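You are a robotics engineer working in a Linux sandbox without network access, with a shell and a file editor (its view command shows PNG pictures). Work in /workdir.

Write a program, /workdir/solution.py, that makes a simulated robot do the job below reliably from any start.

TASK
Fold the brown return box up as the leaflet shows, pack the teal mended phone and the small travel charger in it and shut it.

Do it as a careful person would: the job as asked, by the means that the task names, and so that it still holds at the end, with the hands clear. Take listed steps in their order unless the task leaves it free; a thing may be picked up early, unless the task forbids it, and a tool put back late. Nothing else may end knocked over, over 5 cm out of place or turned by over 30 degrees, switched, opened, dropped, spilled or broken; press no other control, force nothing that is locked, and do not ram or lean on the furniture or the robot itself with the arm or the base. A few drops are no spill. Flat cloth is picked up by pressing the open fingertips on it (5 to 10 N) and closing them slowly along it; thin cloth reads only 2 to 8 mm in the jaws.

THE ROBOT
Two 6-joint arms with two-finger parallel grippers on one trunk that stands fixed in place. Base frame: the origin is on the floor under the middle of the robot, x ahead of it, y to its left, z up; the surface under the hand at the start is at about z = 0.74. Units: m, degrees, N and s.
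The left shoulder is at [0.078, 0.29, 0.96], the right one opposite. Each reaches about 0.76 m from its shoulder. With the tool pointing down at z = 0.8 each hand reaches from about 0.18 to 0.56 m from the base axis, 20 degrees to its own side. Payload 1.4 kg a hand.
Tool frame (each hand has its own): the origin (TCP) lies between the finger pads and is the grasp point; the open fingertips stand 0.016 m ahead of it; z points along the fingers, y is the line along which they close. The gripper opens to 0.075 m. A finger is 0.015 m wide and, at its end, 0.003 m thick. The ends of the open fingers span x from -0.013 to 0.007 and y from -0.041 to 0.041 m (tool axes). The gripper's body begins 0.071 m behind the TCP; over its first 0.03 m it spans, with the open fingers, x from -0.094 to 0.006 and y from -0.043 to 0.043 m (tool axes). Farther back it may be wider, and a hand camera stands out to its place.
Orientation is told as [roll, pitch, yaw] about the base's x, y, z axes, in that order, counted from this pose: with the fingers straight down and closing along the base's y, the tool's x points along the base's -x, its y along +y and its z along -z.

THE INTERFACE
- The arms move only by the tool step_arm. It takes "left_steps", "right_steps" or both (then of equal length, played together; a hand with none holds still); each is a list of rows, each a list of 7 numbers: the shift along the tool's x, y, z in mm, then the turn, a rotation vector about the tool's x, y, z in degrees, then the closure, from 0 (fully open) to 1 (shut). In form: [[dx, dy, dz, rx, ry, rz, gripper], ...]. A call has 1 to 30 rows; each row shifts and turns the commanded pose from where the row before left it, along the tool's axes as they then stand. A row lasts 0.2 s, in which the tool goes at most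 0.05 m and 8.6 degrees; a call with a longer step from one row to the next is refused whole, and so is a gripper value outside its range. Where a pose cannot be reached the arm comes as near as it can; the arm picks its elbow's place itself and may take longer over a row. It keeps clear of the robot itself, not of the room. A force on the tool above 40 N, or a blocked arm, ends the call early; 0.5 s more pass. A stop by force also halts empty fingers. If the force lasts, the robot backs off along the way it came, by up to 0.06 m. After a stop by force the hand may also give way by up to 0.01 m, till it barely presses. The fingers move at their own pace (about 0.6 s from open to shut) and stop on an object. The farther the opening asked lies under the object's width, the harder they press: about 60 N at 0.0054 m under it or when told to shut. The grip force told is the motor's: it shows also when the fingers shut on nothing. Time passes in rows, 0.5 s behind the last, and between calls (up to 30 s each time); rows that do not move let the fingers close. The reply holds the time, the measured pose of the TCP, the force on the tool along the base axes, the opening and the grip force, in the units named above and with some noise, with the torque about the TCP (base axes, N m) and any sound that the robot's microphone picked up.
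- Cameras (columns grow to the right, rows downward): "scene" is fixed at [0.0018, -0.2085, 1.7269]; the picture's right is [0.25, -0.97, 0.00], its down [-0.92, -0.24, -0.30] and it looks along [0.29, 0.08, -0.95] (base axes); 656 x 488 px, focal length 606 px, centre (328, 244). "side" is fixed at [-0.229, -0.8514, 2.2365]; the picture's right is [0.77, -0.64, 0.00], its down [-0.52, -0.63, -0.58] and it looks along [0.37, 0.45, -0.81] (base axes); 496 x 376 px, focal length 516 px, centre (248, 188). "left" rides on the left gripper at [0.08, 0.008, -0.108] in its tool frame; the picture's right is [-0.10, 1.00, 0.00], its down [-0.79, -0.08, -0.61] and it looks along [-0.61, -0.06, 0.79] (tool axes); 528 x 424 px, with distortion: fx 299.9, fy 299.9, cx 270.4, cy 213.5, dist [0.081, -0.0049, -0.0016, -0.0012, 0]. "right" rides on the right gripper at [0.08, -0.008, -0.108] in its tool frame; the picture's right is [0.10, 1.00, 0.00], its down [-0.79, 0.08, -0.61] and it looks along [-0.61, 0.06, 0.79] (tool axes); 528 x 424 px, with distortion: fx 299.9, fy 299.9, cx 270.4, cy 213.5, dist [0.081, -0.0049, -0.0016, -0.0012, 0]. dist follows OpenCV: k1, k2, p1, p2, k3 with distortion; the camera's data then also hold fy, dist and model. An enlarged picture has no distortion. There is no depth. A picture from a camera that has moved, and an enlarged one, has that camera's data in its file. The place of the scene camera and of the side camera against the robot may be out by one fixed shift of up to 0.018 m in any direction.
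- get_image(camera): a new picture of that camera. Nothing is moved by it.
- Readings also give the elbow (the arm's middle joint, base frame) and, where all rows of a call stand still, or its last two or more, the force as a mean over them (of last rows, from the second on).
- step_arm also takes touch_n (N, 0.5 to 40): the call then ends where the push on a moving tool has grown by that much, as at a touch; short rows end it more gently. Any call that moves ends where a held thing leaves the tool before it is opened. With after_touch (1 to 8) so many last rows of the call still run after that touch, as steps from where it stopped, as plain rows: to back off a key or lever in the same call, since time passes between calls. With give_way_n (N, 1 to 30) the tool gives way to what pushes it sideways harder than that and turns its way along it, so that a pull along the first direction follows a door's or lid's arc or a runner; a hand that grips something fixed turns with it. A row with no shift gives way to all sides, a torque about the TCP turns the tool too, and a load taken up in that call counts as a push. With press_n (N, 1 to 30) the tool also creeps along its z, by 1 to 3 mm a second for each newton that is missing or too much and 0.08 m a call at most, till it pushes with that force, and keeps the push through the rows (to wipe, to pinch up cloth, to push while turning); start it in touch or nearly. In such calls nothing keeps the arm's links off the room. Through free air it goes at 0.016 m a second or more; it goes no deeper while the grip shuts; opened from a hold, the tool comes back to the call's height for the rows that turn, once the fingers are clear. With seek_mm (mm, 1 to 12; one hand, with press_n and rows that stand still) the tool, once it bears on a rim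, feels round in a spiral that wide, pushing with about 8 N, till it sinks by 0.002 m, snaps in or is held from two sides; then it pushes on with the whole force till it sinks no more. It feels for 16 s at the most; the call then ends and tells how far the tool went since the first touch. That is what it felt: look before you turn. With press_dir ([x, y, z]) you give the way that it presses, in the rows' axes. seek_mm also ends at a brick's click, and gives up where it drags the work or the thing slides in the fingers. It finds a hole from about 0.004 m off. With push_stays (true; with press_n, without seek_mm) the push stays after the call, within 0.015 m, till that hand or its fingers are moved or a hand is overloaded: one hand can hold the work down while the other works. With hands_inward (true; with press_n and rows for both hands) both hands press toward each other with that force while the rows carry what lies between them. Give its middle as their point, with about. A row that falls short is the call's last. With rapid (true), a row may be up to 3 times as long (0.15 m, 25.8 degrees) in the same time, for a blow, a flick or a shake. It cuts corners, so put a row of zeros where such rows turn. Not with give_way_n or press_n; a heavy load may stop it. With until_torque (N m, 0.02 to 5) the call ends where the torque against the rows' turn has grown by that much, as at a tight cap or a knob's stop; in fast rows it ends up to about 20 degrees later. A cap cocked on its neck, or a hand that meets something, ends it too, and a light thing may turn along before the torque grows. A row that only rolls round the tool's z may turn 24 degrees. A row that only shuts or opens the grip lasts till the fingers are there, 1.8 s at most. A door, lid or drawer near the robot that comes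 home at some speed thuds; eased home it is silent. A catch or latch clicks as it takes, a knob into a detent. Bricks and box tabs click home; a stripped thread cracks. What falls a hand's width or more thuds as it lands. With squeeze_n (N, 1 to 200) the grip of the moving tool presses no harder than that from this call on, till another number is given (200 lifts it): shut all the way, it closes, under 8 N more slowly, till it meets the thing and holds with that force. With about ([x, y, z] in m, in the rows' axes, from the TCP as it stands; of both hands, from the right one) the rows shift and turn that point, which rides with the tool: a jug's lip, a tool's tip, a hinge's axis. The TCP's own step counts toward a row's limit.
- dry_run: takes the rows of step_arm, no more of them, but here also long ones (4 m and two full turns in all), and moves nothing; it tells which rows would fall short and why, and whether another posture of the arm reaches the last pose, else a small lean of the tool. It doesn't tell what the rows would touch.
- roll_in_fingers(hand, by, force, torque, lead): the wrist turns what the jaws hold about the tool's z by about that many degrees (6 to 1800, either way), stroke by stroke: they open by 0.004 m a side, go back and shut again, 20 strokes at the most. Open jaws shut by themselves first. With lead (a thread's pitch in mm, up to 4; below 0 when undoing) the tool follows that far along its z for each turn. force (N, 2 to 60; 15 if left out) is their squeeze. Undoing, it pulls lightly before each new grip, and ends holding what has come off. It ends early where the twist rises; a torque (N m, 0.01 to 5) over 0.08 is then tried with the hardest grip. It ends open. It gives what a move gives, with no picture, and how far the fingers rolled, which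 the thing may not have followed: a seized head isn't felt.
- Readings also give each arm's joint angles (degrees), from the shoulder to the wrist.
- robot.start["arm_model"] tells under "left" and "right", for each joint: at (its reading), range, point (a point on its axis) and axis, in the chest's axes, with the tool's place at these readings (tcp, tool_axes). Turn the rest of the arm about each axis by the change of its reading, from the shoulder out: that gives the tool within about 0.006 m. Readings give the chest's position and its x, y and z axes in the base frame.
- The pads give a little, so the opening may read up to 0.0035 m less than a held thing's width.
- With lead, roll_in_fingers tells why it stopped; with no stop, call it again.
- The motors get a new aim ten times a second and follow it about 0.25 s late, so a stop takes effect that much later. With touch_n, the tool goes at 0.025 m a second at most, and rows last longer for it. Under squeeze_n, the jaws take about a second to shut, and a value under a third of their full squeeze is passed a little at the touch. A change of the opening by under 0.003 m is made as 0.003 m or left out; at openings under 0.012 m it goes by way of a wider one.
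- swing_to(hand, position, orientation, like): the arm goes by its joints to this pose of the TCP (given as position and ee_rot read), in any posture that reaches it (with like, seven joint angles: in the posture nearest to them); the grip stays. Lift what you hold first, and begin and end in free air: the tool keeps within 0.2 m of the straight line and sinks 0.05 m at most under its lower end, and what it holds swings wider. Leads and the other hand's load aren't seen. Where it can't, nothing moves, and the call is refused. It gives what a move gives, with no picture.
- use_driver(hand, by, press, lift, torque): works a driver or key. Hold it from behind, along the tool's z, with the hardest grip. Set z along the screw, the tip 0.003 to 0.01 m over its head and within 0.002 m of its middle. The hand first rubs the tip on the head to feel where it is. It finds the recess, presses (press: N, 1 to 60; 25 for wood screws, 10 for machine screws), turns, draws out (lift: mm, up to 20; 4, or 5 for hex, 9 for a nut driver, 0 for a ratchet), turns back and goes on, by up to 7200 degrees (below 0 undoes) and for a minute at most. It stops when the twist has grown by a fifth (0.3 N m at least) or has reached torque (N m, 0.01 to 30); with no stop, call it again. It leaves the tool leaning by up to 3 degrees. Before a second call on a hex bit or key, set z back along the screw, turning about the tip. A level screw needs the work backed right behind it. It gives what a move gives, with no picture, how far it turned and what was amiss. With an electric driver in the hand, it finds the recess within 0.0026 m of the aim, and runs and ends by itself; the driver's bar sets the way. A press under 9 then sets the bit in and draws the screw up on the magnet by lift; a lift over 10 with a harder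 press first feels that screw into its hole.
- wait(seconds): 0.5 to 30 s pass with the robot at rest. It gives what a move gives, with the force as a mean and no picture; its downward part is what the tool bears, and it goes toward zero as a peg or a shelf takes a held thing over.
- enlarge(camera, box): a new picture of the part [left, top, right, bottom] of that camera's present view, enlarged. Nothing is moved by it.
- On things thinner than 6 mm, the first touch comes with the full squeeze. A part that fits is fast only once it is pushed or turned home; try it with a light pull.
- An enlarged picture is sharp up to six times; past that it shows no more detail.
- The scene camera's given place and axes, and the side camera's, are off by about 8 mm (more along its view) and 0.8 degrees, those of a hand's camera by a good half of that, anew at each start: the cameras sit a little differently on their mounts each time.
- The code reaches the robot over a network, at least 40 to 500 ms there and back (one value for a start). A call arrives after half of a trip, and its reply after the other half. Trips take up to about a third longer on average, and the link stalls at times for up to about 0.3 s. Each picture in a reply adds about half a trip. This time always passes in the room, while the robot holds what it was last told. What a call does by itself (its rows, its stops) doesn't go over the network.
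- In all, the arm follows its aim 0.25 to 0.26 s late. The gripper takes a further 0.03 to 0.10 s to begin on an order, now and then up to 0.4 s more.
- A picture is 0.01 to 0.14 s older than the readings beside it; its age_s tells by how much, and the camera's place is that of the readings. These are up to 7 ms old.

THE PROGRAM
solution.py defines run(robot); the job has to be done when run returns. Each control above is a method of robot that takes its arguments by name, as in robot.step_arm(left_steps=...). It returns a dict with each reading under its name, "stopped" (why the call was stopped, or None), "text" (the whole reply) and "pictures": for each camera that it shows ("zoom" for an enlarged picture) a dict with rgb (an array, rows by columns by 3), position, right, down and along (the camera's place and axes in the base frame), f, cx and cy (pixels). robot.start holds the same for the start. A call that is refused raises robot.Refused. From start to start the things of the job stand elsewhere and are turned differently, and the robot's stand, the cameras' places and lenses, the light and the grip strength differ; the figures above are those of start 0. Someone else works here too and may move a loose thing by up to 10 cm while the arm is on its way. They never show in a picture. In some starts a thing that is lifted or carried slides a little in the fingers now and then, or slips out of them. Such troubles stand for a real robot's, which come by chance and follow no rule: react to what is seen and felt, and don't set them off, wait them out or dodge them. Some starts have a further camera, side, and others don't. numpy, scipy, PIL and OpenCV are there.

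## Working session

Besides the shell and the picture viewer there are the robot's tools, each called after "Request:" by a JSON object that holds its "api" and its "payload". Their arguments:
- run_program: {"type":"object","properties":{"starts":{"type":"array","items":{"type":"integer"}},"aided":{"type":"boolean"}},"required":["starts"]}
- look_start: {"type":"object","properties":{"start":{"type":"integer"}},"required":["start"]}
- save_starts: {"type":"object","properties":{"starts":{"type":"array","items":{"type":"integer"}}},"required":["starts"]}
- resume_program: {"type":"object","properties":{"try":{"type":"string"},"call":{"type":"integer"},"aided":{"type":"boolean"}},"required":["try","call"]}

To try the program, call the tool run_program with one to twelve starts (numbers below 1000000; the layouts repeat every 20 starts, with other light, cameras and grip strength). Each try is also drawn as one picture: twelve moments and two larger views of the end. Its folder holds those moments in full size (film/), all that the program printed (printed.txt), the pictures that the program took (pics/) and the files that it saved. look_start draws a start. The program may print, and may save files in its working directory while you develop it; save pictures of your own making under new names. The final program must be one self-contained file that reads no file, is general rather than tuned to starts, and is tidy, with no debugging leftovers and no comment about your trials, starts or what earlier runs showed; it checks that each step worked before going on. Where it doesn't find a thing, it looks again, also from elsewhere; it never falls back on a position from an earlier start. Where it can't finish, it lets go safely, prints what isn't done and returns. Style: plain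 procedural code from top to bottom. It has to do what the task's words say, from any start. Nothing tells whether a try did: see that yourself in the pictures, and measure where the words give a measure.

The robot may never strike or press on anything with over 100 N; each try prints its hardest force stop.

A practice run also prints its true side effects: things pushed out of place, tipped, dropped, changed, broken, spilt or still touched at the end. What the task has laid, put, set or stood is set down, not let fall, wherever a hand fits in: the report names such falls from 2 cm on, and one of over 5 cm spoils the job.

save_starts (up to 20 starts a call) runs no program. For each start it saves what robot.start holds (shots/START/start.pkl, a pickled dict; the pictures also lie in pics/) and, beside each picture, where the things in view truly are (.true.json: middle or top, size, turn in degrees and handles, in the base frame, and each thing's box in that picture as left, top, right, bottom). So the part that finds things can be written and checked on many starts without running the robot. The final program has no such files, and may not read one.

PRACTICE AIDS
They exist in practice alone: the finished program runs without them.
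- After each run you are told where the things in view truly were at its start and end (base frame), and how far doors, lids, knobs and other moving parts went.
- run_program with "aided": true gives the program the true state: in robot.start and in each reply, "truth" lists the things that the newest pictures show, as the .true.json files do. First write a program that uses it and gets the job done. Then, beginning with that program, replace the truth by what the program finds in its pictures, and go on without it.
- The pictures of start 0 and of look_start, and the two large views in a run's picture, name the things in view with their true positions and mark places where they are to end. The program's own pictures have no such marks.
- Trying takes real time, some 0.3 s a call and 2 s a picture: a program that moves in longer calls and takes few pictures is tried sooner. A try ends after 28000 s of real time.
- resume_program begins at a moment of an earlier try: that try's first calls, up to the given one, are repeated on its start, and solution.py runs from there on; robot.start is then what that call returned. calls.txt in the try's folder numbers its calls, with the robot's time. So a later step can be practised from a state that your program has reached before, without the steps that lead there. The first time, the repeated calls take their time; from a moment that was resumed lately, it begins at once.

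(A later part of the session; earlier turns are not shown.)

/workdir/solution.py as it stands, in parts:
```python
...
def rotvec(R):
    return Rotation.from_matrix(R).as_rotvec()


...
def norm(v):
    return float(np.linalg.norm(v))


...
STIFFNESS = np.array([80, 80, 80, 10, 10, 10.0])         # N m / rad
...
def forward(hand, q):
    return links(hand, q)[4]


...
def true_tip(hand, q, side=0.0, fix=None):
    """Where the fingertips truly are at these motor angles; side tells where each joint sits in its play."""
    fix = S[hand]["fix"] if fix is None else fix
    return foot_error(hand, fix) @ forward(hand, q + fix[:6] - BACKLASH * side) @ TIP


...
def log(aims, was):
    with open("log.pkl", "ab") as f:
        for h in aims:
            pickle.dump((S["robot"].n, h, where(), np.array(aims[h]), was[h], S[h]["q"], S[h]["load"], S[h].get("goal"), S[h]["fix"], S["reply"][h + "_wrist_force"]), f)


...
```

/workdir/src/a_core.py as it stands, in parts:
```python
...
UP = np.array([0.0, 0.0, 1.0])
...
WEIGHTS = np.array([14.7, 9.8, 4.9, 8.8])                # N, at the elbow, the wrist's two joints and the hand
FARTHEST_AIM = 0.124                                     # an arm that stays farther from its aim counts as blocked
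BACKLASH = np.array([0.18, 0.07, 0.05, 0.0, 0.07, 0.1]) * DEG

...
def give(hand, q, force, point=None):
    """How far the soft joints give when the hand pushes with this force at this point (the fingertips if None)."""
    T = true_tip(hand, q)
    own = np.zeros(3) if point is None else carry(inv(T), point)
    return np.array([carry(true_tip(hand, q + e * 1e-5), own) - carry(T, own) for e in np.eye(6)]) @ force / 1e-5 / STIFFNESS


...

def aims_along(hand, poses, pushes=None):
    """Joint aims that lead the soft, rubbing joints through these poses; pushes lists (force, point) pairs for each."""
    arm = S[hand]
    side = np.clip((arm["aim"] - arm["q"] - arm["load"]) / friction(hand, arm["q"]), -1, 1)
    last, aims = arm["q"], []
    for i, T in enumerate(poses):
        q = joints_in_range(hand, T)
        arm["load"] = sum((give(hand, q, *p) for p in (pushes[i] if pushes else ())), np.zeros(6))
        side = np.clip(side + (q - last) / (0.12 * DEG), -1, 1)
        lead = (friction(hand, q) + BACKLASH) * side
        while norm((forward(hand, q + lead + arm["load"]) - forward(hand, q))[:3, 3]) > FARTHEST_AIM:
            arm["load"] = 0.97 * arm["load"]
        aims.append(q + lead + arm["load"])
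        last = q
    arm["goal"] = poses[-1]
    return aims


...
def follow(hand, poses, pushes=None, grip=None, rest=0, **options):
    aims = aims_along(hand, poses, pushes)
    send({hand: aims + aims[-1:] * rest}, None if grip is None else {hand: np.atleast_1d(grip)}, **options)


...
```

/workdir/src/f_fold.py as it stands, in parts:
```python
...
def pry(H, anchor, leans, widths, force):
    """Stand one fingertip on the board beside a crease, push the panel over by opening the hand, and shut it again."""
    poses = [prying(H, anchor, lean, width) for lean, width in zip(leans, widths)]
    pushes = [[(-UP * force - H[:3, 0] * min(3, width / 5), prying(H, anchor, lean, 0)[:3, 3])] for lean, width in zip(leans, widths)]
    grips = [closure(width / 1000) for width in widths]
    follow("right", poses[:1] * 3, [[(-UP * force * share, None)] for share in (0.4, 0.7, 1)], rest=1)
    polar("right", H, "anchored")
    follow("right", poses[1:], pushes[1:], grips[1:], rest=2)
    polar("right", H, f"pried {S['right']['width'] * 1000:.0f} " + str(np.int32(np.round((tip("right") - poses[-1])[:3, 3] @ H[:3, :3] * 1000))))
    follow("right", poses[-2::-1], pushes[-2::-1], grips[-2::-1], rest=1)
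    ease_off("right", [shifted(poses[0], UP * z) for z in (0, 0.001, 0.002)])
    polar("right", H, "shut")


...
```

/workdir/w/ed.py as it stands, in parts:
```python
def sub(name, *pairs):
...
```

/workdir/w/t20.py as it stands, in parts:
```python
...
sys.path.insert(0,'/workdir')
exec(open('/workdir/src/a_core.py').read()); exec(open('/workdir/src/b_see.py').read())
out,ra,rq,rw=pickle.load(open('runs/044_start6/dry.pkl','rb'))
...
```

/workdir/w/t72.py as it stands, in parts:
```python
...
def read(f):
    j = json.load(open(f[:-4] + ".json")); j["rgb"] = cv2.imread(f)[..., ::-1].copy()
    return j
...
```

```bash
cd /workdir && cat src/i_run.py src/dev.py src/x.py
```

```text
# ---------------------------------------------------------------- the job

def bent(name, least):
    return lambda: S["angles"][name] >= least


def inner_side():
    """The side that lies on the board while the blank lies along its left edge."""
    return "right" if yaw_of(S["box"]) < 0 else "left"


def is_by_edge(goal):
    off = inv(goal) @ S["box"]
    return abs(off[0, 3]) < 0.017 and abs(off[1, 3]) < 0.03 and abs(yaw_of(off)) < 10 * DEG


def lay_by_edge():
    goal = side_station(inner_side())
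    move = slide_box if max(S["angles"][side + " side"] for side in SIDES) > 45 else drag_by_slot
    until("lay the blank by the board's edge", lambda: is_by_edge(goal), lambda: move(goal), 5)


def first_side():
    if S["angles"][inner_side() + " side"] < 20:
        lay_by_edge()
    raise_inner_side(inner_side())


def second_side():
    side = other(inner_side())
    if S["angles"][side + " side"] < 20 and carry(inv(S["edge"]), crease(side + " side")[:3, 3])[1] < -0.015:
        lay_by_edge()
    raise_outer_side(side)


def front_station():
    return station(0, 0.385, 0.05, max(0.072, S["edge"][1, 3] - 0.17))


def in_the_way():
    """The loose things that lie where the right hand has to come under the box's front."""
    places = {name: carry(inv(front_station()), S[name][:3, 3]) for name in SIZES if name in S}
    return [name for name, (u, v, _) in places.items() if u < 0.06 and v > -0.26]


def make_room():
    for name in SIZES:
        S[name] = locate(name)
    for name in in_the_way():
        shift_thing(name)


def ears():
    bring_box(front_station(), 0.02, 8)
    fold_ears()


def front():
    make_room()
    bring_box(front_station(), 0.015, 5)
    fold_front()


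def back():
    bring_box(station(0, 0.345, 0.045, max(0.175, S["edge"][1, 3] - 0.09)), 0.015, 6)
    raise_back()


def flap():
    bring_box(station(0, 0.345, 0.045, max(0.18, S["edge"][1, 3] - 0.09)), 0.02, 10)
    crease_flat("flap", "left", 0.102, 0, (0, -12, -24), 120)


def wing(side):
    """The lid points toward the robot; where it juts over the board's near edge, the hands work nearer to the tray."""
    beyond = min(0.195, 0.56 - S["near"])
    bring_box(station(90 - yaw_of(S["edge"]) / DEG, 0.48, beyond, np.clip(S["edge"][1, 3] - 0.14, 0.13, 0.17)), 0.014, 5)
    nearer = np.clip(S["near"] + 0.185 - 0.4 - carry(inv(S["edge"]), S["box"][:3, 3])[0], 0, 0.018)
    crease_flat(side + " wing", other(side), 0.114 - nearer, 0.006 - nearer, (0, -4 * SIDES[side]), 168)


def packing(name):
    bring_box(lid_station(), 0.02, 8)
    pack(name)
    S[name] = locate(name)


def lid():
    bring_box(lid_station(), 0.02, 8)
    shut_lid()


STEPS = [
    ("room", lambda: "charger" in S and not in_the_way(), make_room),
    ("first", lambda: S["angles"][inner_side() + " side"] > 60, first_side),
    ("second", lambda: min(S["angles"]["left side"], S["angles"]["right side"]) > 60, second_side),
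    ("ears", lambda: not open_ears(), ears),
    ("front", bent("front", 84), front),
    ("tabs", lambda: "front" in S["caught"], press_front_again),
    ("back", bent("back", 25), back),
    ("flap", bent("flap", 42), flap),
    ("left wing", bent("left wing", 78), lambda: wing("left")),
    ("right wing", bent("right wing", 78), lambda: wing("right")),
    ("phone", lambda: is_packed("phone"), lambda: packing("phone")),
    ("charger", lambda: is_packed("charger"), lambda: packing("charger")),
    ("lid", lambda: S["angles"]["back"] + S["angles"]["lid"] > 173, lid)]


def job(first=None, last=None, tries=3):
    names = [s[0] for s in STEPS]
    try:
        for what, done, step in STEPS[names.index(first) if first else 0:names.index(last) + 1 if last else None]:
            S["trace"] = S.get("traces", {}).get(what)
            until(what, done, step, tries)
            ckpt(what.replace(" ", "_"))
    except Unfinished as trouble:
        print("NOT DONE:", trouble)


# ---------------------------------------------------------------- development only
import pickle, time, os
np.set_printoptions(suppress=True, precision=1, linewidth=200)


class Counted:
    def __init__(self, robot, n=0):
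        self.robot, self.n, self.start, self.Refused, self.last = robot, n, robot.start, robot.Refused, robot.start

    def __getattr__(self, name):
        def call(**kw):
            self.n += 1
            self.last = getattr(self.robot, name)(**kw)
            if S.get("forces") and name == "step_arm":
                h = S["forces"]
                print(self.n, np.array(self.last[h + "_wrist_force"]), np.array(self.last[h + "_torque"]) * 100, np.array(self.last[h + "_position"]) * 1000)
            for l in self.last["text"].splitlines():
                if "heard" in l: print(">>", self.n, l[7:30], end=" ")
            return self.last
        return call


def ckpt(name):
    pickle.dump(({k: v for k, v in S.items() if k != "robot"}, S["robot"].n), open(f"ck_{name}.pkl", "wb"))
    open("ck.txt", "a").write(f"{name} {S['robot'].n}\n")


def restore(robot, path):
    state, n = pickle.load(open(path, "rb"))
    S.clear(); S.update(state); S["robot"] = Counted(robot, n)
    if "near" not in S: S["near"] = 0.25


def auto(robot):
    import glob
    for d in sorted(glob.glob("/workdir/runs/*_start*"), reverse=True)[:400]:
        if not os.path.exists(d + "/ck.txt") or not os.path.exists(d + "/calls.txt"): continue
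        times = {l.split()[0]: float(l.split()[1]) for l in open(d + "/calls.txt") if l[0].isdigit()}
        for name, n in [l.split() for l in open(d + "/ck.txt")][::-1]:
            if abs(times.get(n, -9) - robot.start["time_s"]) < 0.2:
                state, m = pickle.load(open(f"{d}/ck_{name}.pkl", "rb"))
                if m == int(n) and all(norm(np.subtract(state["reply"][h + "_position"], robot.start[h + "_position"])) < 0.008 for h in HANDS):
                    restore(robot, f"{d}/ck_{name}.pkl")
                    return name
    raise RuntimeError("no checkpoint")


def truth():
    return {t["name"].replace("brown return box", "").strip() or "box": t for t in S["robot"].last.get("truth", [])}


def tell(label="", *hands):
    t = truth()
    s = label
    for k, v in t.items():
        pass
    for h in hands:
        s += f" {h[0]}{np.int32(np.round(inbox_(tip(h)[:3, 3])))} w{S[h]['width'] * 1000:.0f} F{np.int32(np.round(S['reply'][h + '_wrist_force']))}"
    if "box" in t: s += " " + box_off(t)
    s += " | " + ", ".join(f"{abbr(short(k))} {v['now']:.0f}" for k, v in sorted(t.items()) if "now" in v and abs(v["now"]) > 2.9 and not any(w in k for w in S.get("mute", ["back ear"])))
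    snd = {k: v for k, v in S["reply"].items() if "sound" in k or "hear" in k}
    print(s, snd or "")


def keep(name, picture):
    pickle.dump((picture, truth(), {k: S[k] for k in ("box", "angles", "gauge") if k in S}), open(f"p_{name}.pkl", "wb"))
    cv2.imwrite(f"p_{name}.png", picture["rgb"][..., ::-1])


def snap(name, r=0.15, c=None):
    c = S["box"][:3, 3] if c is None else c
    keep(name, look_closely(c + corners((-r * 700, r * 700), (-r * 700, r * 700), (0, 40))))


def short(k):
    return {"front wall": "front", "wall top": "top", "inner wall": "inner", "back wall": "back", "lid flap": "flap"}.get(k, k.replace("lid wing", "wing"))


def cheat(name="seen"):
    """Follow the box by the truth (aided runs only)."""
    p = look_closely(spot(0, 30) + corners((-190, 190), (-190, 190), (0, 40)))
    t = truth()
    if "box" in t:
        T = lying(*t["box"]["centre"][:2], t["box"]["yaw"] * DEG)
        if "gauge" not in S: S["gauge"] = S["box"] @ inv(T)
        S["box"] = S["gauge"] @ T
    for k, v in t.items():
        if "now" in v: S["angles"][short(k)] = v["now"]
    if name:
        keep(f"{S['robot'].n:04d}_" + name.replace(" ", "_"), p); tell(f"{S['robot'].n} {name}:")


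def peek(label, *hands):
    if not any(w in label for w in S.get("peeks", [])): return
    p = look(hands[0])
    t = truth()
    keep(f"{S['robot'].n}_" + label.replace(" ", "_"), p)
    tell(label, *hands)




def inbox_(p):
    return carry(inv(S["box"]), p) * 1000


def trace(hand, T):
    p = look(S["trace"] if S["trace"] in HANDS else hand)
    keep(f"{S['robot'].n}_tr", p)
    t = truth()
    print(f"w{S[hand]['width'] * 1000:.0f}", inbox_(tip(hand)[:3, 3]), inbox_(tip(hand)[:3, 3]) - inbox_(T[:3, 3]), "F", inbox_(np.array(S["reply"][hand + "_wrist_force"]) / 1000 + S["box"][:3, 3]),
          box_off(t), ", ".join(f"{short(k).replace('left ', 'L').replace('right ', 'R')} {v['now']:.0f}" for k, v in t.items() if "now" in v and abs(v["now"]) > 2.9 and any(w in k for w in S.get("watch", [""]))))


def model_force(hand):
    q = S[hand]["q"]; T = true_tip(hand, q)
    J = np.array([np.r_[(true_tip(hand, q + e * 1e-5) - T)[:3, 3], rotvec(true_tip(hand, q + e * 1e-5)[:3, :3] @ T[:3, :3].T)] for e in np.eye(6)]) / 1e-5
    return inbox_(np.linalg.solve(J, STIFFNESS * (S[hand]["aim"] - q))[:3] / 1000 + S["box"][:3, 3])


def extra():
    return [l for l in S["reply"]["text"].splitlines() if not l.startswith(("left", "right", "chest", "time"))]


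def abbr(k):
    return k.replace("left ", "L").replace("right ", "R").replace(" ear", "E").replace("front", "fr").replace("back", "bk")


def report(pictures, state, match, seen):
    t = truth()
    n = S["robot"].n
    line = f"{n} {str(S.get('what'))[:6]}" + f" m{match * 100:.0f}/{seen * 100:.0f}" * int(match < 0.96 or seen < 0.75) + f" {state['x']:.0f},{state['y']:.0f},{state['yaw']:.0f}"
    if "box" in t and "gauge" in S:
        T = S["gauge"] @ lying(*t["box"]["centre"][:2], t["box"]["yaw"] * DEG)
        e = np.array([state['x'] - T[0, 3] * 1000, state['y'] - T[1, 3] * 1000, wrap(state['yaw'] * DEG - yaw_of(T)) / DEG])
        if np.abs(e).max() > 1.6: line += f" ERR {e}"
        if t["box"]["tilt"]: line += f" TILT {t['box']['tilt']}"
    now = {short(k): v["now"] for k, v in t.items() if "now" in v}
    old = S.get("before", state)
    for k in CREASES:
        off = k in now and abs(now[k] - state[k]) > (7 if k not in S["caught"] else 12)
        if off or abs(state[k] - old[k]) > 6 and k not in S["caught"]:
            line += f" {abbr(k)} {state[k]:.0f}" + (f"({now[k]:.0f}{'!' * off})" if k in now else "")
    print(line)
    for i, p in enumerate(pictures):
        name = f"{n:04d}_{i}_" + re.sub(r"\W", "_", str(S.get("what")))[:12]
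        p = {k: v for k, v in p.items() if k not in ("card", "flutes", "unsure")}
        pickle.dump((p, t, dict({k: S[k] for k in ("box", "angles", "gauge", "touched", "caught", "before") if k in S}, state=state)), open(f"p_{name}.pkl", "wb"))
        cv2.imwrite(f"p_{name}.png", p["rgb"][..., ::-1])


def gauge():
    look_at_blank()
    t = truth()
    if "box" in t: S["gauge"] = S["box"] @ inv(lying(*t["box"]["centre"][:2], t["box"]["yaw"] * DEG))


def box_off(t):
    if "box" not in t or "gauge" not in S: return ""
    D = inv(S["box"]) @ S["gauge"] @ lying(*t["box"]["centre"][:2], t["box"]["yaw"] * DEG)
    return f"box{D[0, 3] * 1000:+.0f}{D[1, 3] * 1000:+.0f}{yaw_of(D) / DEG:+.0f}t{t['box']['tilt']}"


def polar(hand, H, label):
    if not S.get("trace"):
        return print(label, end=" ")
    keep(f"{S['robot'].n}_tr", look(hand))
    t = {short(k): v for k, v in truth().items()}
    name = S["touched"][-1][0]
    q = S[hand]["q"]; T = true_tip(hand, q)
    J = np.array([np.r_[(true_tip(hand, q + e * 1e-5) - T)[:3, 3], rotvec(true_tip(hand, q + e * 1e-5)[:3, :3] @ T[:3, :3].T)] for e in np.eye(6)]) / 1e-5
    rest = (S[hand]["aim"] - q - S[hand]["load"]) / friction(hand, q)
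    if name in t:
        a = t[name]["now"] * DEG
        c = carry(inv(H), carry(S["gauge"], t[name]["centre"])) * 1000
        half = 19.7 if "side" in name else 15.8
        p = carry(inv(H), tip(hand)[:3, 3]) * 1000
        root = c - half * np.array([np.cos(a), 0, np.sin(a)])
        label += f" true {a / DEG:.0f} r{(p - root) @ (np.cos(a), 0, np.sin(a)):.0f} n{(p - root) @ (-np.sin(a), 0, np.cos(a)):.0f} root {root[0]:.0f},{root[2]:.0f}"
    print(label)


def where():
    import traceback
    return "/".join(f"{f.name[:9]}:{f.lineno}" if i == 0 else f.name[:9] for i, f in enumerate(
        [f for f in traceback.extract_stack()[::-1] if f.name not in ("where", "log", "send", "follow", "go", "settle", "<lambda>", "travel", "come_to")][:2]))


def log(aims, was):
    with open("log.pkl", "ab") as f:
        for h in aims:
            pickle.dump((S["robot"].n, h, where(), np.array(aims[h]), was[h], S[h]["q"], S[h]["load"], S[h].get("goal"), S[h]["fix"], S["reply"][h + "_wrist_force"]), f)


def to_file(f):
    import contextlib
    def g(*a):
        if not S.get("tofile") or a[0] == "blocked": return f(*a)
        with open("trace.txt", "a") as out, contextlib.redirect_stdout(out):
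            if f.__name__ != "peek": print(S["robot"].n, end=" ")
            return f(*a)
    return g


peek, polar, trace = to_file(peek), to_file(polar), to_file(trace)


def run(robot):
    begin(Counted(robot))
    get_bearings()
    gauge()
    ckpt("cal")
    S["peeks"] = ["blocked"]
    S["mute"] = ["back ear", "inner"]
    S["tofile"] = False
    S["traces"] = {"first": "polar"}
    job(last="second", tries=2)
```

```bash
cd /workdir && cat w/t76.py; cat w/t77.py; grep -h "STOP" runs/16[0-2]_*/printed.txt | cut -c1-200 | head -30; grep -h -m3 "blocked" runs/16[0-2]_*/calls.txt | head
```

```text
import sys, pickle, glob; sys.path.insert(0, "/workdir")
from solution import *
def recs(d):
    f = open(f"{d}/log.pkl", "rb")
    while True:
        try: yield pickle.load(f)
        except EOFError: return
out = []
for d in sorted(glob.glob("runs/16[012]_*") + glob.glob("runs/15[48]_*")):
    R = list(recs(d)); blocked = "was blocked" in open(d + "/printed.txt").read()
    for k, (n, h, wh, aims, was, q, load, goal, fix, F) in enumerate(R):
        D = (forward(h, aims[-1]) - forward(h, q))[:3, 3]
        if "clear_h" in wh or "withdraw" in wh or norm(D) < 0.05: continue
        stop = k + 1 < len(R) and "clear_h" in R[k + 1][2]
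        if stop and not blocked: continue
        out.append((norm(D), D * 1000, norm(F), np.array(F) @ unit(D), (aims[-1] - q) / DEG, d[5:], n, h[0], wh[:12], stop))
for lo in range(0, 36, 3):
    c = sorted((o for o in out if lo <= o[2] < lo + 3 and not o[-1]), key=lambda o: -o[0])[:2]
    for o in c: print(lo, round(o[0], 3), o[1], round(o[2], 1), round(o[3], 1), *o[4:9])
print()
for o in out:
    if o[-1]: print(round(o[0], 3), o[1], round(o[2], 1), *o[4:9])
import sys, pickle, glob; sys.path.insert(0, "/workdir")
from solution import *
def recs(d):
    f = open(f"runs/{d}/log.pkl", "rb")
    while True:
        try: yield pickle.load(f)
        except EOFError: return
for n, h, wh, aims, was, q, load, goal, fix, F in recs(sys.argv[1]):
    if int(sys.argv[2]) <= n <= int(sys.argv[3]):
        D = forward(h, aims[-1]) - forward(h, q)
        print(n, h, wh, D[:3, 3] * 1000, round(norm(D[:3, 3]), 4), (aims[-1] - q) / DEG, F, "moved", (forward(h, q) - forward(h, was[h] if isinstance(was, dict) else was))[:3, 3] * 1000)
f 2.1 r 14 STOP turn_by_f:1094/fold_pane row 2 (right hand): the arm was blocked; the commanded pose
lag 7 STOP set_grip:402/slide_box row 1 (left hand): the force on the tool passed its limit a
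STOP fold_ear:1436/fold_ears row 1 (left hand): the force on the tool passed its limit a
STOP fold_ear:1436/fold_ears row 6 (left hand): the force on the tool passed its limit a
STOP fold_ear:1436/fold_ears row 6 (left hand): the force on the tool passed its limit a
STOP turn_by_f:1119/fold_pane row 2 (right hand): the arm was blocked; the commanded pose
STOP pin:1089/raise_out row 11 (right hand): the arm was blocked; the commanded pos
STOP pin:1089/raise_out row 12 (right hand): the arm was blocked; the commanded pos
STOP pin:1089/raise_out row 11 (right hand): the arm was blocked; the commanded pos
STOP pry:1419/raise_inn row 14 (right hand): the arm was blocked (hand on something
STOP pry:1419/raise_inn row 14 (right hand): the arm was blocked (hand on something
STOP pin:1089/raise_out row 11 (right hand): the arm was blocked; the commanded pos
```

```bash
cd /workdir && python3 w/t76.py 2>&1 | tail -50; ls runs/162_*; cat runs/162_*/printed.txt | cut -c1-260
```

```text
0 0.051 [ 8.4 16.2 47.7] 3.0 -1.4 [-0.1 -3.  -0.1 -5.5 -2.6  0.3] 160_start30 163 r turn_by_f:10
0 0.05 [ 2.2 22.6 45. ] 2.8 -2.4 [ 0.9 -2.5 -1.7 -2.9 -1.4  0.4] 160_start30 159 r turn_by_f:10
3 0.074 [ -7.3 -32.5 -66.6] 4.8 -3.1 [-3.8 12.8 -4.4 -2.8 -0.1 -7.1] 158_start34 1063 l track:345/sh
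3 0.07 [ 7.9 27.9 63.9] 5.3 -5.3 [ 0.8 -3.9 -2.4 -3.2 -2.5  2. ] 154_start22 273 r turn_by_f:10
6 0.075 [-27.7 -38.3 -58.2] 7.4 -7.2 [-0.2  2.8  2.   8.1  3.3 -2.4] 162_start25 124 r pry:1415/rai
6 0.073 [ 2.3 31.2 66.1] 7.1 -6.9 [ 1.4 -3.7 -2.5 -3.6 -4.4  2.2] 154_start22 82 r turn_by_f:10
9 0.089 [-33.  -32.9 -75.3] 12.0 -8.8 [ 0.3  5.3  1.5  6.   4.4 -2.1] 162_start27 97 r pry:1415/rai
9 0.07 [-28.9 -30.9 -55.6] 9.4 -8.4 [-0.7  4.1  2.1  5.   5.6 -2.6] 162_start34 97 r pry:1419/rai
12 0.114 [-32.4 -53.4 -95.9] 15.0 -9.8 [ 0.1  6.2  1.7  7.5  2.5 -1.4] 162_start25 154 r pin:1089/rai
12 0.079 [-40.8 -19.  -65.2] 13.1 -7.2 [ 1.5  5.6  0.6  4.1 -0.1 -0.6] 162_start27 99 r pry:1417/rai
15 0.127 [ -47.7  -50.4 -106.6] 17.1 -8.8 [ 0.9  6.7  3.4  6.6  3.2 -1.2] 160_start27 214 r pin:1069/rai
15 0.127 [ -36.2  -62.3 -104.1] 17.4 -11.4 [ 0.7  7.5  2.5  7.   6.3 -2.4] 160_start31 182 r pin:1069/rai
18 0.128 [ -34.1  -67.3 -103.3] 19.1 -12.1 [ 0.4  7.2  3.1  7.1  4.8 -1.1] 160_start31 606 r crease_fl:17
18 0.127 [ -27.1  -67.6 -104. ] 19.2 -11.9 [ 0.   7.2  2.6  7.5  7.3 -2.4] 160_start31 132 r pin:1069/rai
21 0.127 [ -31.7  -66.  -104. ] 22.5 -14.2 [ 0.8  7.4  5.2  3.1  7.7 -1.3] 158_start23 491 r crease_fl:17
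21 0.126 [ -32.   -64.3 -103.3] 21.4 -11.5 [ 0.5  7.4  2.3  7.4  6.6 -2.4] 161_start31 149 r pin:1089/rai
24 0.126 [ -43.9  -58.  -103.2] 24.6 -16.3 [ 1.   8.   3.2  5.3  9.5 -3.3] 160_start28 144 r pin:1069/rai
24 0.125 [-48.6 -66.  -94.8] 25.1 -15.0 [ 0.4  7.4  3.1  8.5 12.8 -3.7] 154_start39 338 r pin:1068/fol
27 0.12 [  17.4   55.5 -104.7] 27.5 -24.0 [  0.3   6.6   2.5 -15.2 -21.5   5. ] 154_start39 515 l press_tab:15
27 0.1 [-37.1 -87.4 -32.9] 28.6 -20.8 [ -3.3   5.    2.  -10.6  23.7  -6.8] 154_start23 892 l track:345/sh
30 0.067 [-16.1 -38.2 -52.2] 30.4 -23.8 [  0.2   5.8   3.4 -10.8  13.5  -2.8] 158_start34 1070 l track:345/sh
30 0.064 [-36.2   3.1 -52.7] 32.3 -23.6 [-1.3  6.7  3.8 -3.4  3.1 -0.9] 158_start34 951 l track:345/sh

0.078 [14.6 29.6 70.7] 0.5 [ 0.4 -4.1 -2.6 -4.7 -3.   2.2] 154_start22 227 r turn_by_f:10
0.078 [ 8.1 33.7 69.6] 1.1 [ 1.2 -4.1 -2.3 -5.2 -2.4  2.1] 154_start22 274 r turn_by_f:10
0.058 [46.9 33.5 -7.4] 12.3 [  1.8   1.3  -0.2 -13.   -6.5  -7.6] 154_start39 170 l slide_box:13
0.133 [ -43.5  -62.7 -109.1] 3.1 [ 0.9  6.   5.3  6.4  2.7 -1.2] 154_start39 603 r crease_fl:16
0.051 [ -0.2 -26.2  43.6] 9.8 [-1.5 -2.6 -0.6  5.8  9.7 -2.5] 154_start39 819 l turn_by_f:10
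0.133 [ -46.4  -59.4 -109.7] 3.0 [ 0.8  5.5  5.2  7.3  2.3 -2. ] 158_start25 225 r pin:1068/rai
0.064 [ 5.9 31.3 55.3] 2.8 [ 0.6 -3.2 -0.7 -7.  -4.   0.7] 160_start30 116 r turn_by_f:10
0.08 [ 8.7 35.5 70.9] 2.1 [ 1.3 -3.8 -2.4 -6.2 -4.1  2.3] 161_start22 118 r turn_by_f:11
0.13 [ -39.6  -55.5 -111.1] 3.6 [ 1.   7.3  2.   8.2  4.3 -1.8] 161_start22 243 r pin:1089/rai
0.132 [ -45.4  -56.6 -110.5] 2.2 [ 1.   6.8  3.3  7.3  2.4 -1.4] 161_start25 239 r pin:1089/rai
0.132 [ -46.2  -57.  -109.6] 2.3 [ 1.   6.1  4.5  6.6  2.4 -1.5] 161_start25 266 r pin:1089/rai
0.111 [-37.8 -54.6 -88.4] 0.6 [-0.4  5.   3.3  8.7  5.  -3. ] 162_start25 128 r pry:1419/rai
0.105 [-38.5 -46.3 -86.3] 1.9 [-0.3  5.1  3.   7.9  5.5 -3. ] 162_start27 101 r pry:1419/rai
0.119 [-45.1 -46.8 -99.8] 2.3 [ 1.   6.3  2.5  7.1  3.  -1.9] 162_start27 126 r pin:1089/rai
runs/162_start25:
calls.txt
ck.txt
ck_145.pkl
ck_210.pkl
ck_65.pkl
ck_87.pkl
ck_cal.pkl
ck_first.pkl
ck_room.pkl
ck_second.pkl
film
film.png
log.pkl
p_0065_0_room.pkl
p_0065_0_room.png
p_0087_0_lay_the_blan.pkl
p_0087_0_lay_the_blan.png
p_0145_0_first.pkl
p_0145_0_first.png
p_0210_0_second.pkl
p_0210_0_second.png
p_113_tr.pkl
p_113_tr.png
p_115_tr.pkl
p_115_tr.png
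p_118_tr.pkl
p_118_tr.png
p_124_tr.pkl
p_124_tr.png
p_126_tr.pkl
p_126_tr.png
p_44_charger.pkl
p_44_charger.png
p_47_charger.pkl
p_47_charger.png
pics
printed.txt
solution.py

runs/162_start27:
calls.txt
ck.txt
ck_118.pkl
ck_143.pkl
ck_210.pkl
ck_40.pkl
ck_62.pkl
ck_cal.pkl
ck_first.pkl
ck_room.pkl
ck_second.pkl
film
film.png
log.pkl
p_0040_0_room.pkl
p_0040_0_room.png
p_0062_0_lay_the_blan.pkl
p_0062_0_lay_the_blan.png
p_0118_0_first.pkl
p_0118_0_first.png
p_0143_0_second.pkl
p_0143_0_second.png
p_0210_0_second.pkl
p_0210_0_second.png
p_86_tr.pkl
p_86_tr.png
p_88_tr.pkl
p_88_tr.png
p_91_tr.pkl
p_91_tr.png
p_97_tr.pkl
p_97_tr.png
p_99_tr.pkl
p_99_tr.png
pics
printed.txt
solution.py

runs/162_start34:
calls.txt
ck.txt
ck_109.pkl
ck_170.pkl
ck_40.pkl
ck_58.pkl
ck_cal.pkl
ck_first.pkl
ck_room.pkl
ck_second.pkl
film
film.png
log.pkl
p_0040_0_room.pkl
p_0040_0_room.png
p_0058_0_lay_the_blan.pkl
p_0058_0_lay_the_blan.png
p_0109_0_first.pkl
p_0109_0_first.png
p_0170_0_second.pkl
p_0170_0_second.png
p_82_tr.pkl
p_82_tr.png
p_84_tr.pkl
p_84_tr.png
p_87_tr.pkl
p_87_tr.png
p_93_tr.pkl
p_93_tr.png
p_95_tr.pkl
p_95_tr.png
p_98_tr.pkl
p_98_tr.png
pics
printed.txt
solution.py
cal 0.87 2.8 [(7, 8), (7, 12)] edge 0.345 3 0.252
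65 room 473,253,135
87 lay th 424,275,91
anchored true 16 r33 n-11 root -1,0
pried 33 [ 7  0 -1] true 64 r24 n-20 root -2,-0
shut true 32 r27 n-17 root -2,0
anchored true 32 r18 n-14 root -2,0
pried 45 [ 3 -3 -3] true 135 r1 n-10 root -5,-0
STOP pry:1419/raise_inn row 14 (right hand): the arm was blocked (hand on something
Could not first this time: stopped in row 14 (right hand): the arm was blocked (hand on something outside); the commanded pose is now the measured one
145 first 425,283,92 Lside 72(72)
f 2.1 r 58 f 4.9 c -1 210 second 427,280,91 Rside 78(81)
cal 0.7 2.9 [(7, 4), (7, 4)] edge 0.311 -1 0.384
40 room 520,178,7
62 lay th 486,242,92
anchored true 11 r35 n-9 root -2,-0
pried 33 [10  0 -2] true 56 r27 n-21 root -2,0
shut true 27 r31 n-17 root -3,-0
anchored true 28 r19 n-15 root -2,-0
pried 45 [ 3 -2 -3] true 133 r2 n-9 root -3,0
STOP pry:1419/raise_inn row 14 (right hand): the arm was blocked (hand on something
Could not first this time: stopped in row 14 (right hand): the arm was blocked (hand on something outside); the commanded pose is now the measured one
118 first 486,246,93 Lside 71
STOP pin:1089/raise_out row 11 (right hand): the arm was blocked; the commanded pos
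Could not second this time: stopped in row 11 (right hand): the arm was blocked; the commanded pose is now the measured one
143 second 485,245,93
f 1.4 r 58 f 6.3 c -1 210 second 489,242,91 ERR [-0.6 -1.6 -0.2] Rside 79(81)
cal 0.85 2.9 [(7, 6), (7, 12)] edge 0.187 5 0.255
40 room 510,101,113
58 lay th 426,112,96
anchored true 16 r33 n-10 root -1,0
pried 34 [ 6  0 -1] true 65 r24 n-20 root -2,-0
shut true 32 r29 n-18 root -4,0
anchored true 33 r19 n-16 root -2,-0
pried 45 [ 2 -1 -1] true 136 r4 n-11 root -4,-0
shut true 74 r7 n-22 root -5,-0
c -6 109 first 429,120,98 Lside 73
f 1.4 r 58 f 4.2 c -2 170 second 433,115,95 ERR [-0.4 -2.   0.4] Rside 78(80)
```

```bash
cd /workdir && cat > w/t78.py <<'E'
import sys, pickle, glob; sys.path.insert(0, "/workdir")
from solution import *
from collections import defaultdict
def recs(d):
    f = open(f"{d}/log.pkl", "rb")
    while True:
        try: yield pickle.load(f)
        except EOFError: return
out = defaultdict(list)
for d in sorted(glob.glob("runs/16[012]_*") + glob.glob("runs/15[48]_*")):
    R = list(recs(d)); blocked = "was blocked" in open(d + "/printed.txt").read()
    for k, (n, h, wh, aims, was, q, load, goal, fix, F) in enumerate(R):
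        D = (forward(h, aims[-1]) - forward(h, q))[:3, 3]
        if "clear_h" in wh or "withdraw" in wh or norm(D) < 0.05: continue
        stop = k + 1 < len(R) and "clear_h" in R[k + 1][2]
        T = true_tip(h, q, fix=fix)
        J = np.array([np.r_[(true_tip(h, q + e * 1e-5, fix=fix) - T)[:3, 3], rotvec(true_tip(h, q + e * 1e-5, fix=fix)[:3, :3] @ T[:3, :3].T)] for e in np.eye(6)]) / 1e-5
        f = norm(np.linalg.solve(J, STIFFNESS * (aims[-1] - q))[:3])
        key = (h[0], re.sub(r":\d+", "", wh))
        out[key].append((round(norm(D) - 0.0042 * f, 3), round(norm(D), 3), round(f, 1), round(norm(F), 1), d[5:8] + d[-2:], "STOP" * stop))
for key, v in out.items():
    v.sort(reverse=True)
    print(key, len(v), v[:5])
E
python3 w/t78.py | cut -c1-330
```

```text
('l', 'pin/raise_sid') 19 [(-0.019, 0.088, 25.6, 26.1, '15427', ''), (-0.026, 0.082, 25.9, 25.7, '15436', ''), (-0.028, 0.076, 24.8, 24.8, '15427', ''), (-0.031, 0.082, 26.8, 27.0, '15436', ''), (-0.032, 0.071, 24.6, 23.7, '15439', '')]
('r', 'turn_by_f/fold_pane') 315 [(0.036, 0.08, 10.5, 2.1, '16122', 'STOP'), (0.033, 0.07, 8.8, 6.6, '16139', ''), (0.032, 0.067, 8.2, 5.1, '16139', ''), (0.031, 0.054, 5.5, 6.5, '15439', ''), (0.03, 0.078, 11.4, 1.1, '15422', 'STOP')]
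('r', 'pin/fold_ears') 41 [(0.03, 0.124, 22.5, 21.8, '15427', ''), (0.03, 0.122, 22.0, 22.5, '15422', ''), (0.029, 0.123, 22.4, 22.9, '16031', ''), (0.029, 0.123, 22.3, 22.7, '15831', ''), (0.027, 0.123, 22.9, 24.7, '16039', '')]
('l', 'bear_down/raise_fro') 14 [(-0.006, 0.06, 15.6, 14.8, '15436', ''), (-0.007, 0.066, 17.6, 17.1, '15827', ''), (-0.01, 0.054, 15.4, 11.2, '15422', ''), (-0.01, 0.052, 14.8, 13.6, '15834', ''), (-0.011, 0.054, 15.4, 15.0, '15825', '')]
('l', 'press_tab/finish_fr') 42 [(0.018, 0.112, 22.4, 21.5, '15834', ''), (0.017, 0.092, 17.8, 18.5, '15834', ''), (0.016, 0.094, 18.7, 20.0, '15823', ''), (0.016, 0.06, 10.4, 10.4, '15825', ''), (0.015, 0.125, 26.0, 24.9, '15834', '')]
('l', 'pin/raise_bac') 19 [(-0.006, 0.097, 24.5, 26.5, '16027', ''), (-0.015, 0.096, 26.5, 25.6, '15436', ''), (-0.015, 0.094, 26.0, 26.5, '15827', ''), (-0.016, 0.088, 24.8, 25.7, '16028', ''), (-0.018, 0.083, 24.0, 23.3, '15834', '')]
('r', 'crease_fl/flap') 20 [(0.062, 0.125, 15.0, 17.6, '15825', ''), (0.052, 0.126, 17.6, 18.3, '15822', ''), (0.051, 0.126, 17.9, 18.9, '16031', ''), (0.034, 0.126, 22.0, 18.2, '16027', ''), (0.032, 0.126, 22.4, 20.5, '15423', '')]
('l', 'crease_fl/wing') 12 [(-0.03, 0.065, 22.5, 23.1, '15834', ''), (-0.031, 0.065, 22.9, 25.1, '16028', ''), (-0.032, 0.066, 23.4, 24.6, '15828', ''), (-0.033, 0.078, 26.4, 25.6, '15436', ''), (-0.038, 0.055, 22.2, 24.4, '15439', '')]
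('r', 'crease_fl/wing') 12 [(0.03, 0.126, 22.9, 23.5, '15822', ''), (0.015, 0.122, 25.5, 24.0, '15439', ''), (0.013, 0.119, 25.4, 23.8, '16031', ''), (0.012, 0.108, 23.0, 22.1, '15421', ''), (0.01, 0.121, 26.3, 25.1, '15439', '')]
('l', 'track/shut_lid') 30 [(-0.001, 0.074, 17.9, 18.0, '15423', ''), (-0.002, 0.068, 16.7, 17.5, '15423', ''), (-0.003, 0.07, 17.3, 17.2, '15828', ''), (-0.007, 0.051, 13.8, 14.6, '15834', ''), (-0.008, 0.072, 19.2, 17.8, '15423', '')]
('r', 'pack/packing') 1 [(-0.056, 0.053, 26.0, 19.1, '15429', 'STOP')]
('l', 'slide_box/until') 2 [(0.013, 0.065, 12.4, 12.5, '15431', 'STOP'), (0.008, 0.058, 11.9, 12.3, '15439', 'STOP')]
('l', 'turn_by_f/fold_pane') 6 [(0.003, 0.053, 11.8, 7.4, '15436', ''), (0.002, 0.051, 11.7, 8.8, '15439', ''), (0.001, 0.051, 12.0, 8.3, '16039', ''), (-0.005, 0.05, 13.2, 9.3, '16031', ''), (-0.014, 0.051, 15.4, 9.8, '15439', 'STOP')]
('r', 'press_tab/finish_fr') 7 [(0.008, 0.052, 10.5, 13.0, '15834', ''), (-0.005, 0.062, 15.9, 10.5, '15831', ''), (-0.036, 0.074, 26.2, 16.8, '15439', ''), (-0.049, 0.066, 27.4, 13.7, '15831', ''), (-0.053, 0.089, 33.7, 16.3, '15831', '')]
('l', 'pin/raise_inn') 41 [(-0.017, 0.091, 25.7, 24.1, '16127', ''), (-0.017, 0.09, 25.6, 26.3, '16127', ''), (-0.018, 0.096, 27.1, 27.0, '16034', ''), (-0.018, 0.082, 23.9, 24.7, '16134', ''), (-0.019, 0.092, 26.4, 28.0, '15827', '')]
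('r', 'pin/raise_out') 40 [(0.06, 0.123, 15.1, 16.5, '16122', ''), (0.054, 0.125, 16.8, 15.6, '16132', ''), (0.052, 0.127, 17.8, 17.1, '16027', ''), (0.051, 0.125, 17.6, 18.0, '16039', ''), (0.05, 0.125, 17.8, 19.0, '15827', '')]
('r', 'turn_by_f/bend_top') 3 [(0.019, 0.056, 8.7, 6.2, '15827', ''), (0.016, 0.057, 9.7, 6.4, '15827', ''), (0.013, 0.052, 9.4, 6.8, '15827', '')]
('r', 'slope_dow/roll_fron') 1 [(-0.053, 0.054, 25.4, 7.5, '15827', '')]
('l', 'press_tab/lock_fron') 13 [(0.014, 0.091, 18.5, 16.6, '16027', ''), (0.012, 0.087, 18.0, 17.3, '16028', ''), (0.011, 0.056, 10.8, 11.0, '16039', ''), (0.01, 0.082, 17.1, 18.7, '16039', ''), (0.01, 0.066, 13.3, 13.0, '16027', '')]
('r', 'press_tab/lock_fron') 1 [(-0.178, 0.088, 63.4, 20.5, '16039', '')]
('r', 'pry/raise_inn') 10 [(0.057, 0.111, 12.9, 0.6, '16225', 'STOP'), (0.052, 0.105, 12.6, 1.9, '16227', 'STOP'), (0.05, 0.075, 5.9, 7.4, '16225', ''), (0.03, 0.069, 9.4, 7.3, '16225', ''), (0.023, 0.065, 10.1, 8.2, '16227', '')]
```

```bash
cd /workdir && cat > w/e1.py <<'E'
from ed import *
sub("src/a_core.py",
 ('''FARTHEST_AIM = 0.124                                     # an arm that stays farther from its aim counts as blocked
''', ''),
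 ('''def aims_along(hand, poses, pushes=None):''', '''def farthest_aim(force):
    """An arm that stays farther than this from its aim, while it pushes with this force, counts as blocked."""
    return min(0.046 + 0.0046 * force, 0.124)


def aims_along(hand, poses, pushes=None):'''),
 ('''        arm["load"] = sum((give(hand, q, *p) for p in (pushes[i] if pushes else ())), np.zeros(6))
''', '''        force, point = pushes[i][0] if pushes else (np.zeros(3), None)
        load = give(hand, q, force, point)
'''),
 ('''        while norm((forward(hand, q + lead + arm["load"]) - forward(hand, q))[:3, 3]) > FARTHEST_AIM:
            arm["load"] = 0.97 * arm["load"]
        aims.append(q + lead + arm["load"])
''', '''        while norm((forward(hand, q + lead + load) - forward(hand, q))[:3, 3]) > farthest_aim(norm(force)):
            force, load = 0.97 * force, 0.97 * load
        aims.append(q + lead + load)
        arm["load"] = load
'''))
sub("src/f_fold.py",
 ('''    follow("right", poses[-2::-1], pushes[-2::-1], grips[-2::-1], rest=1)
''', '''    follow("right", poses[-2::-1], [[(-UP * 5, point)] for (_, point), in pushes[-2::-1]], grips[-2::-1], rest=1)
'''))
E
cd w && sed -n 1,30p ed.py; cd ..; PYTHONPATH=w python3 w/e1.py; grep -n "pushes\b" src/h_things.py src/e_cal.py; grep -n "\], \[(\|None), (" src/*.py | head
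```

```text
def sub(name, *pairs):
    p = "/workdir/src/" + name
    s = open(p).read()
    for old, new in pairs:
        assert s.count(old) == 1, (name, s.count(old), old)
        s = s.replace(old, new)
    open(p, "w").write(s)


def cut(name, start, end, new):
    p = "/workdir/src/" + name
    s = open(p).read()
    assert s.count(start) == 1, (name, s.count(start), start)
    i = s.index(start)
    j = s.index(end, i + 1) if end else len(s)
    open(p, "w").write(s[:i] + new + s[j:])
src/d_move.py:233:    for margin, hand in ((25, None), (150, None), (25, "left"), (150, None), (25, "right")):Traceback (most recent call last):
  File "/workdir/w/e1.py", line 2, in <module>
    sub("src/a_core.py",
    ~~~^^^^^^^^^^^^^^^^^
     ('''FARTHEST_AIM = 0.124                                     # an arm that stays farther from its aim counts as blocked
     ^^^^^^^^^^^^^^^^^^^^^^^^^^^^^^^^^^^^^^^^^^^^^^^^^^^^^^^^^^^^^^^^^^^^^^^^^^^^^^^^^^^^^^^^^^^^^^^^^^^^^^^^^^^^^^^^^^^^^^^
    ...<17 lines>...
            arm["load"] = load
            ^^^^^^^^^^^^^^^^^^
    '''))
    ^^^^^
  File "/workdir/w/ed.py", line 3, in sub
    s = open(p).read()
        ~~~~^^^
FileNotFoundError: [Errno 2] No such file or directory: '/workdir/src/src/a_core.py'
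```

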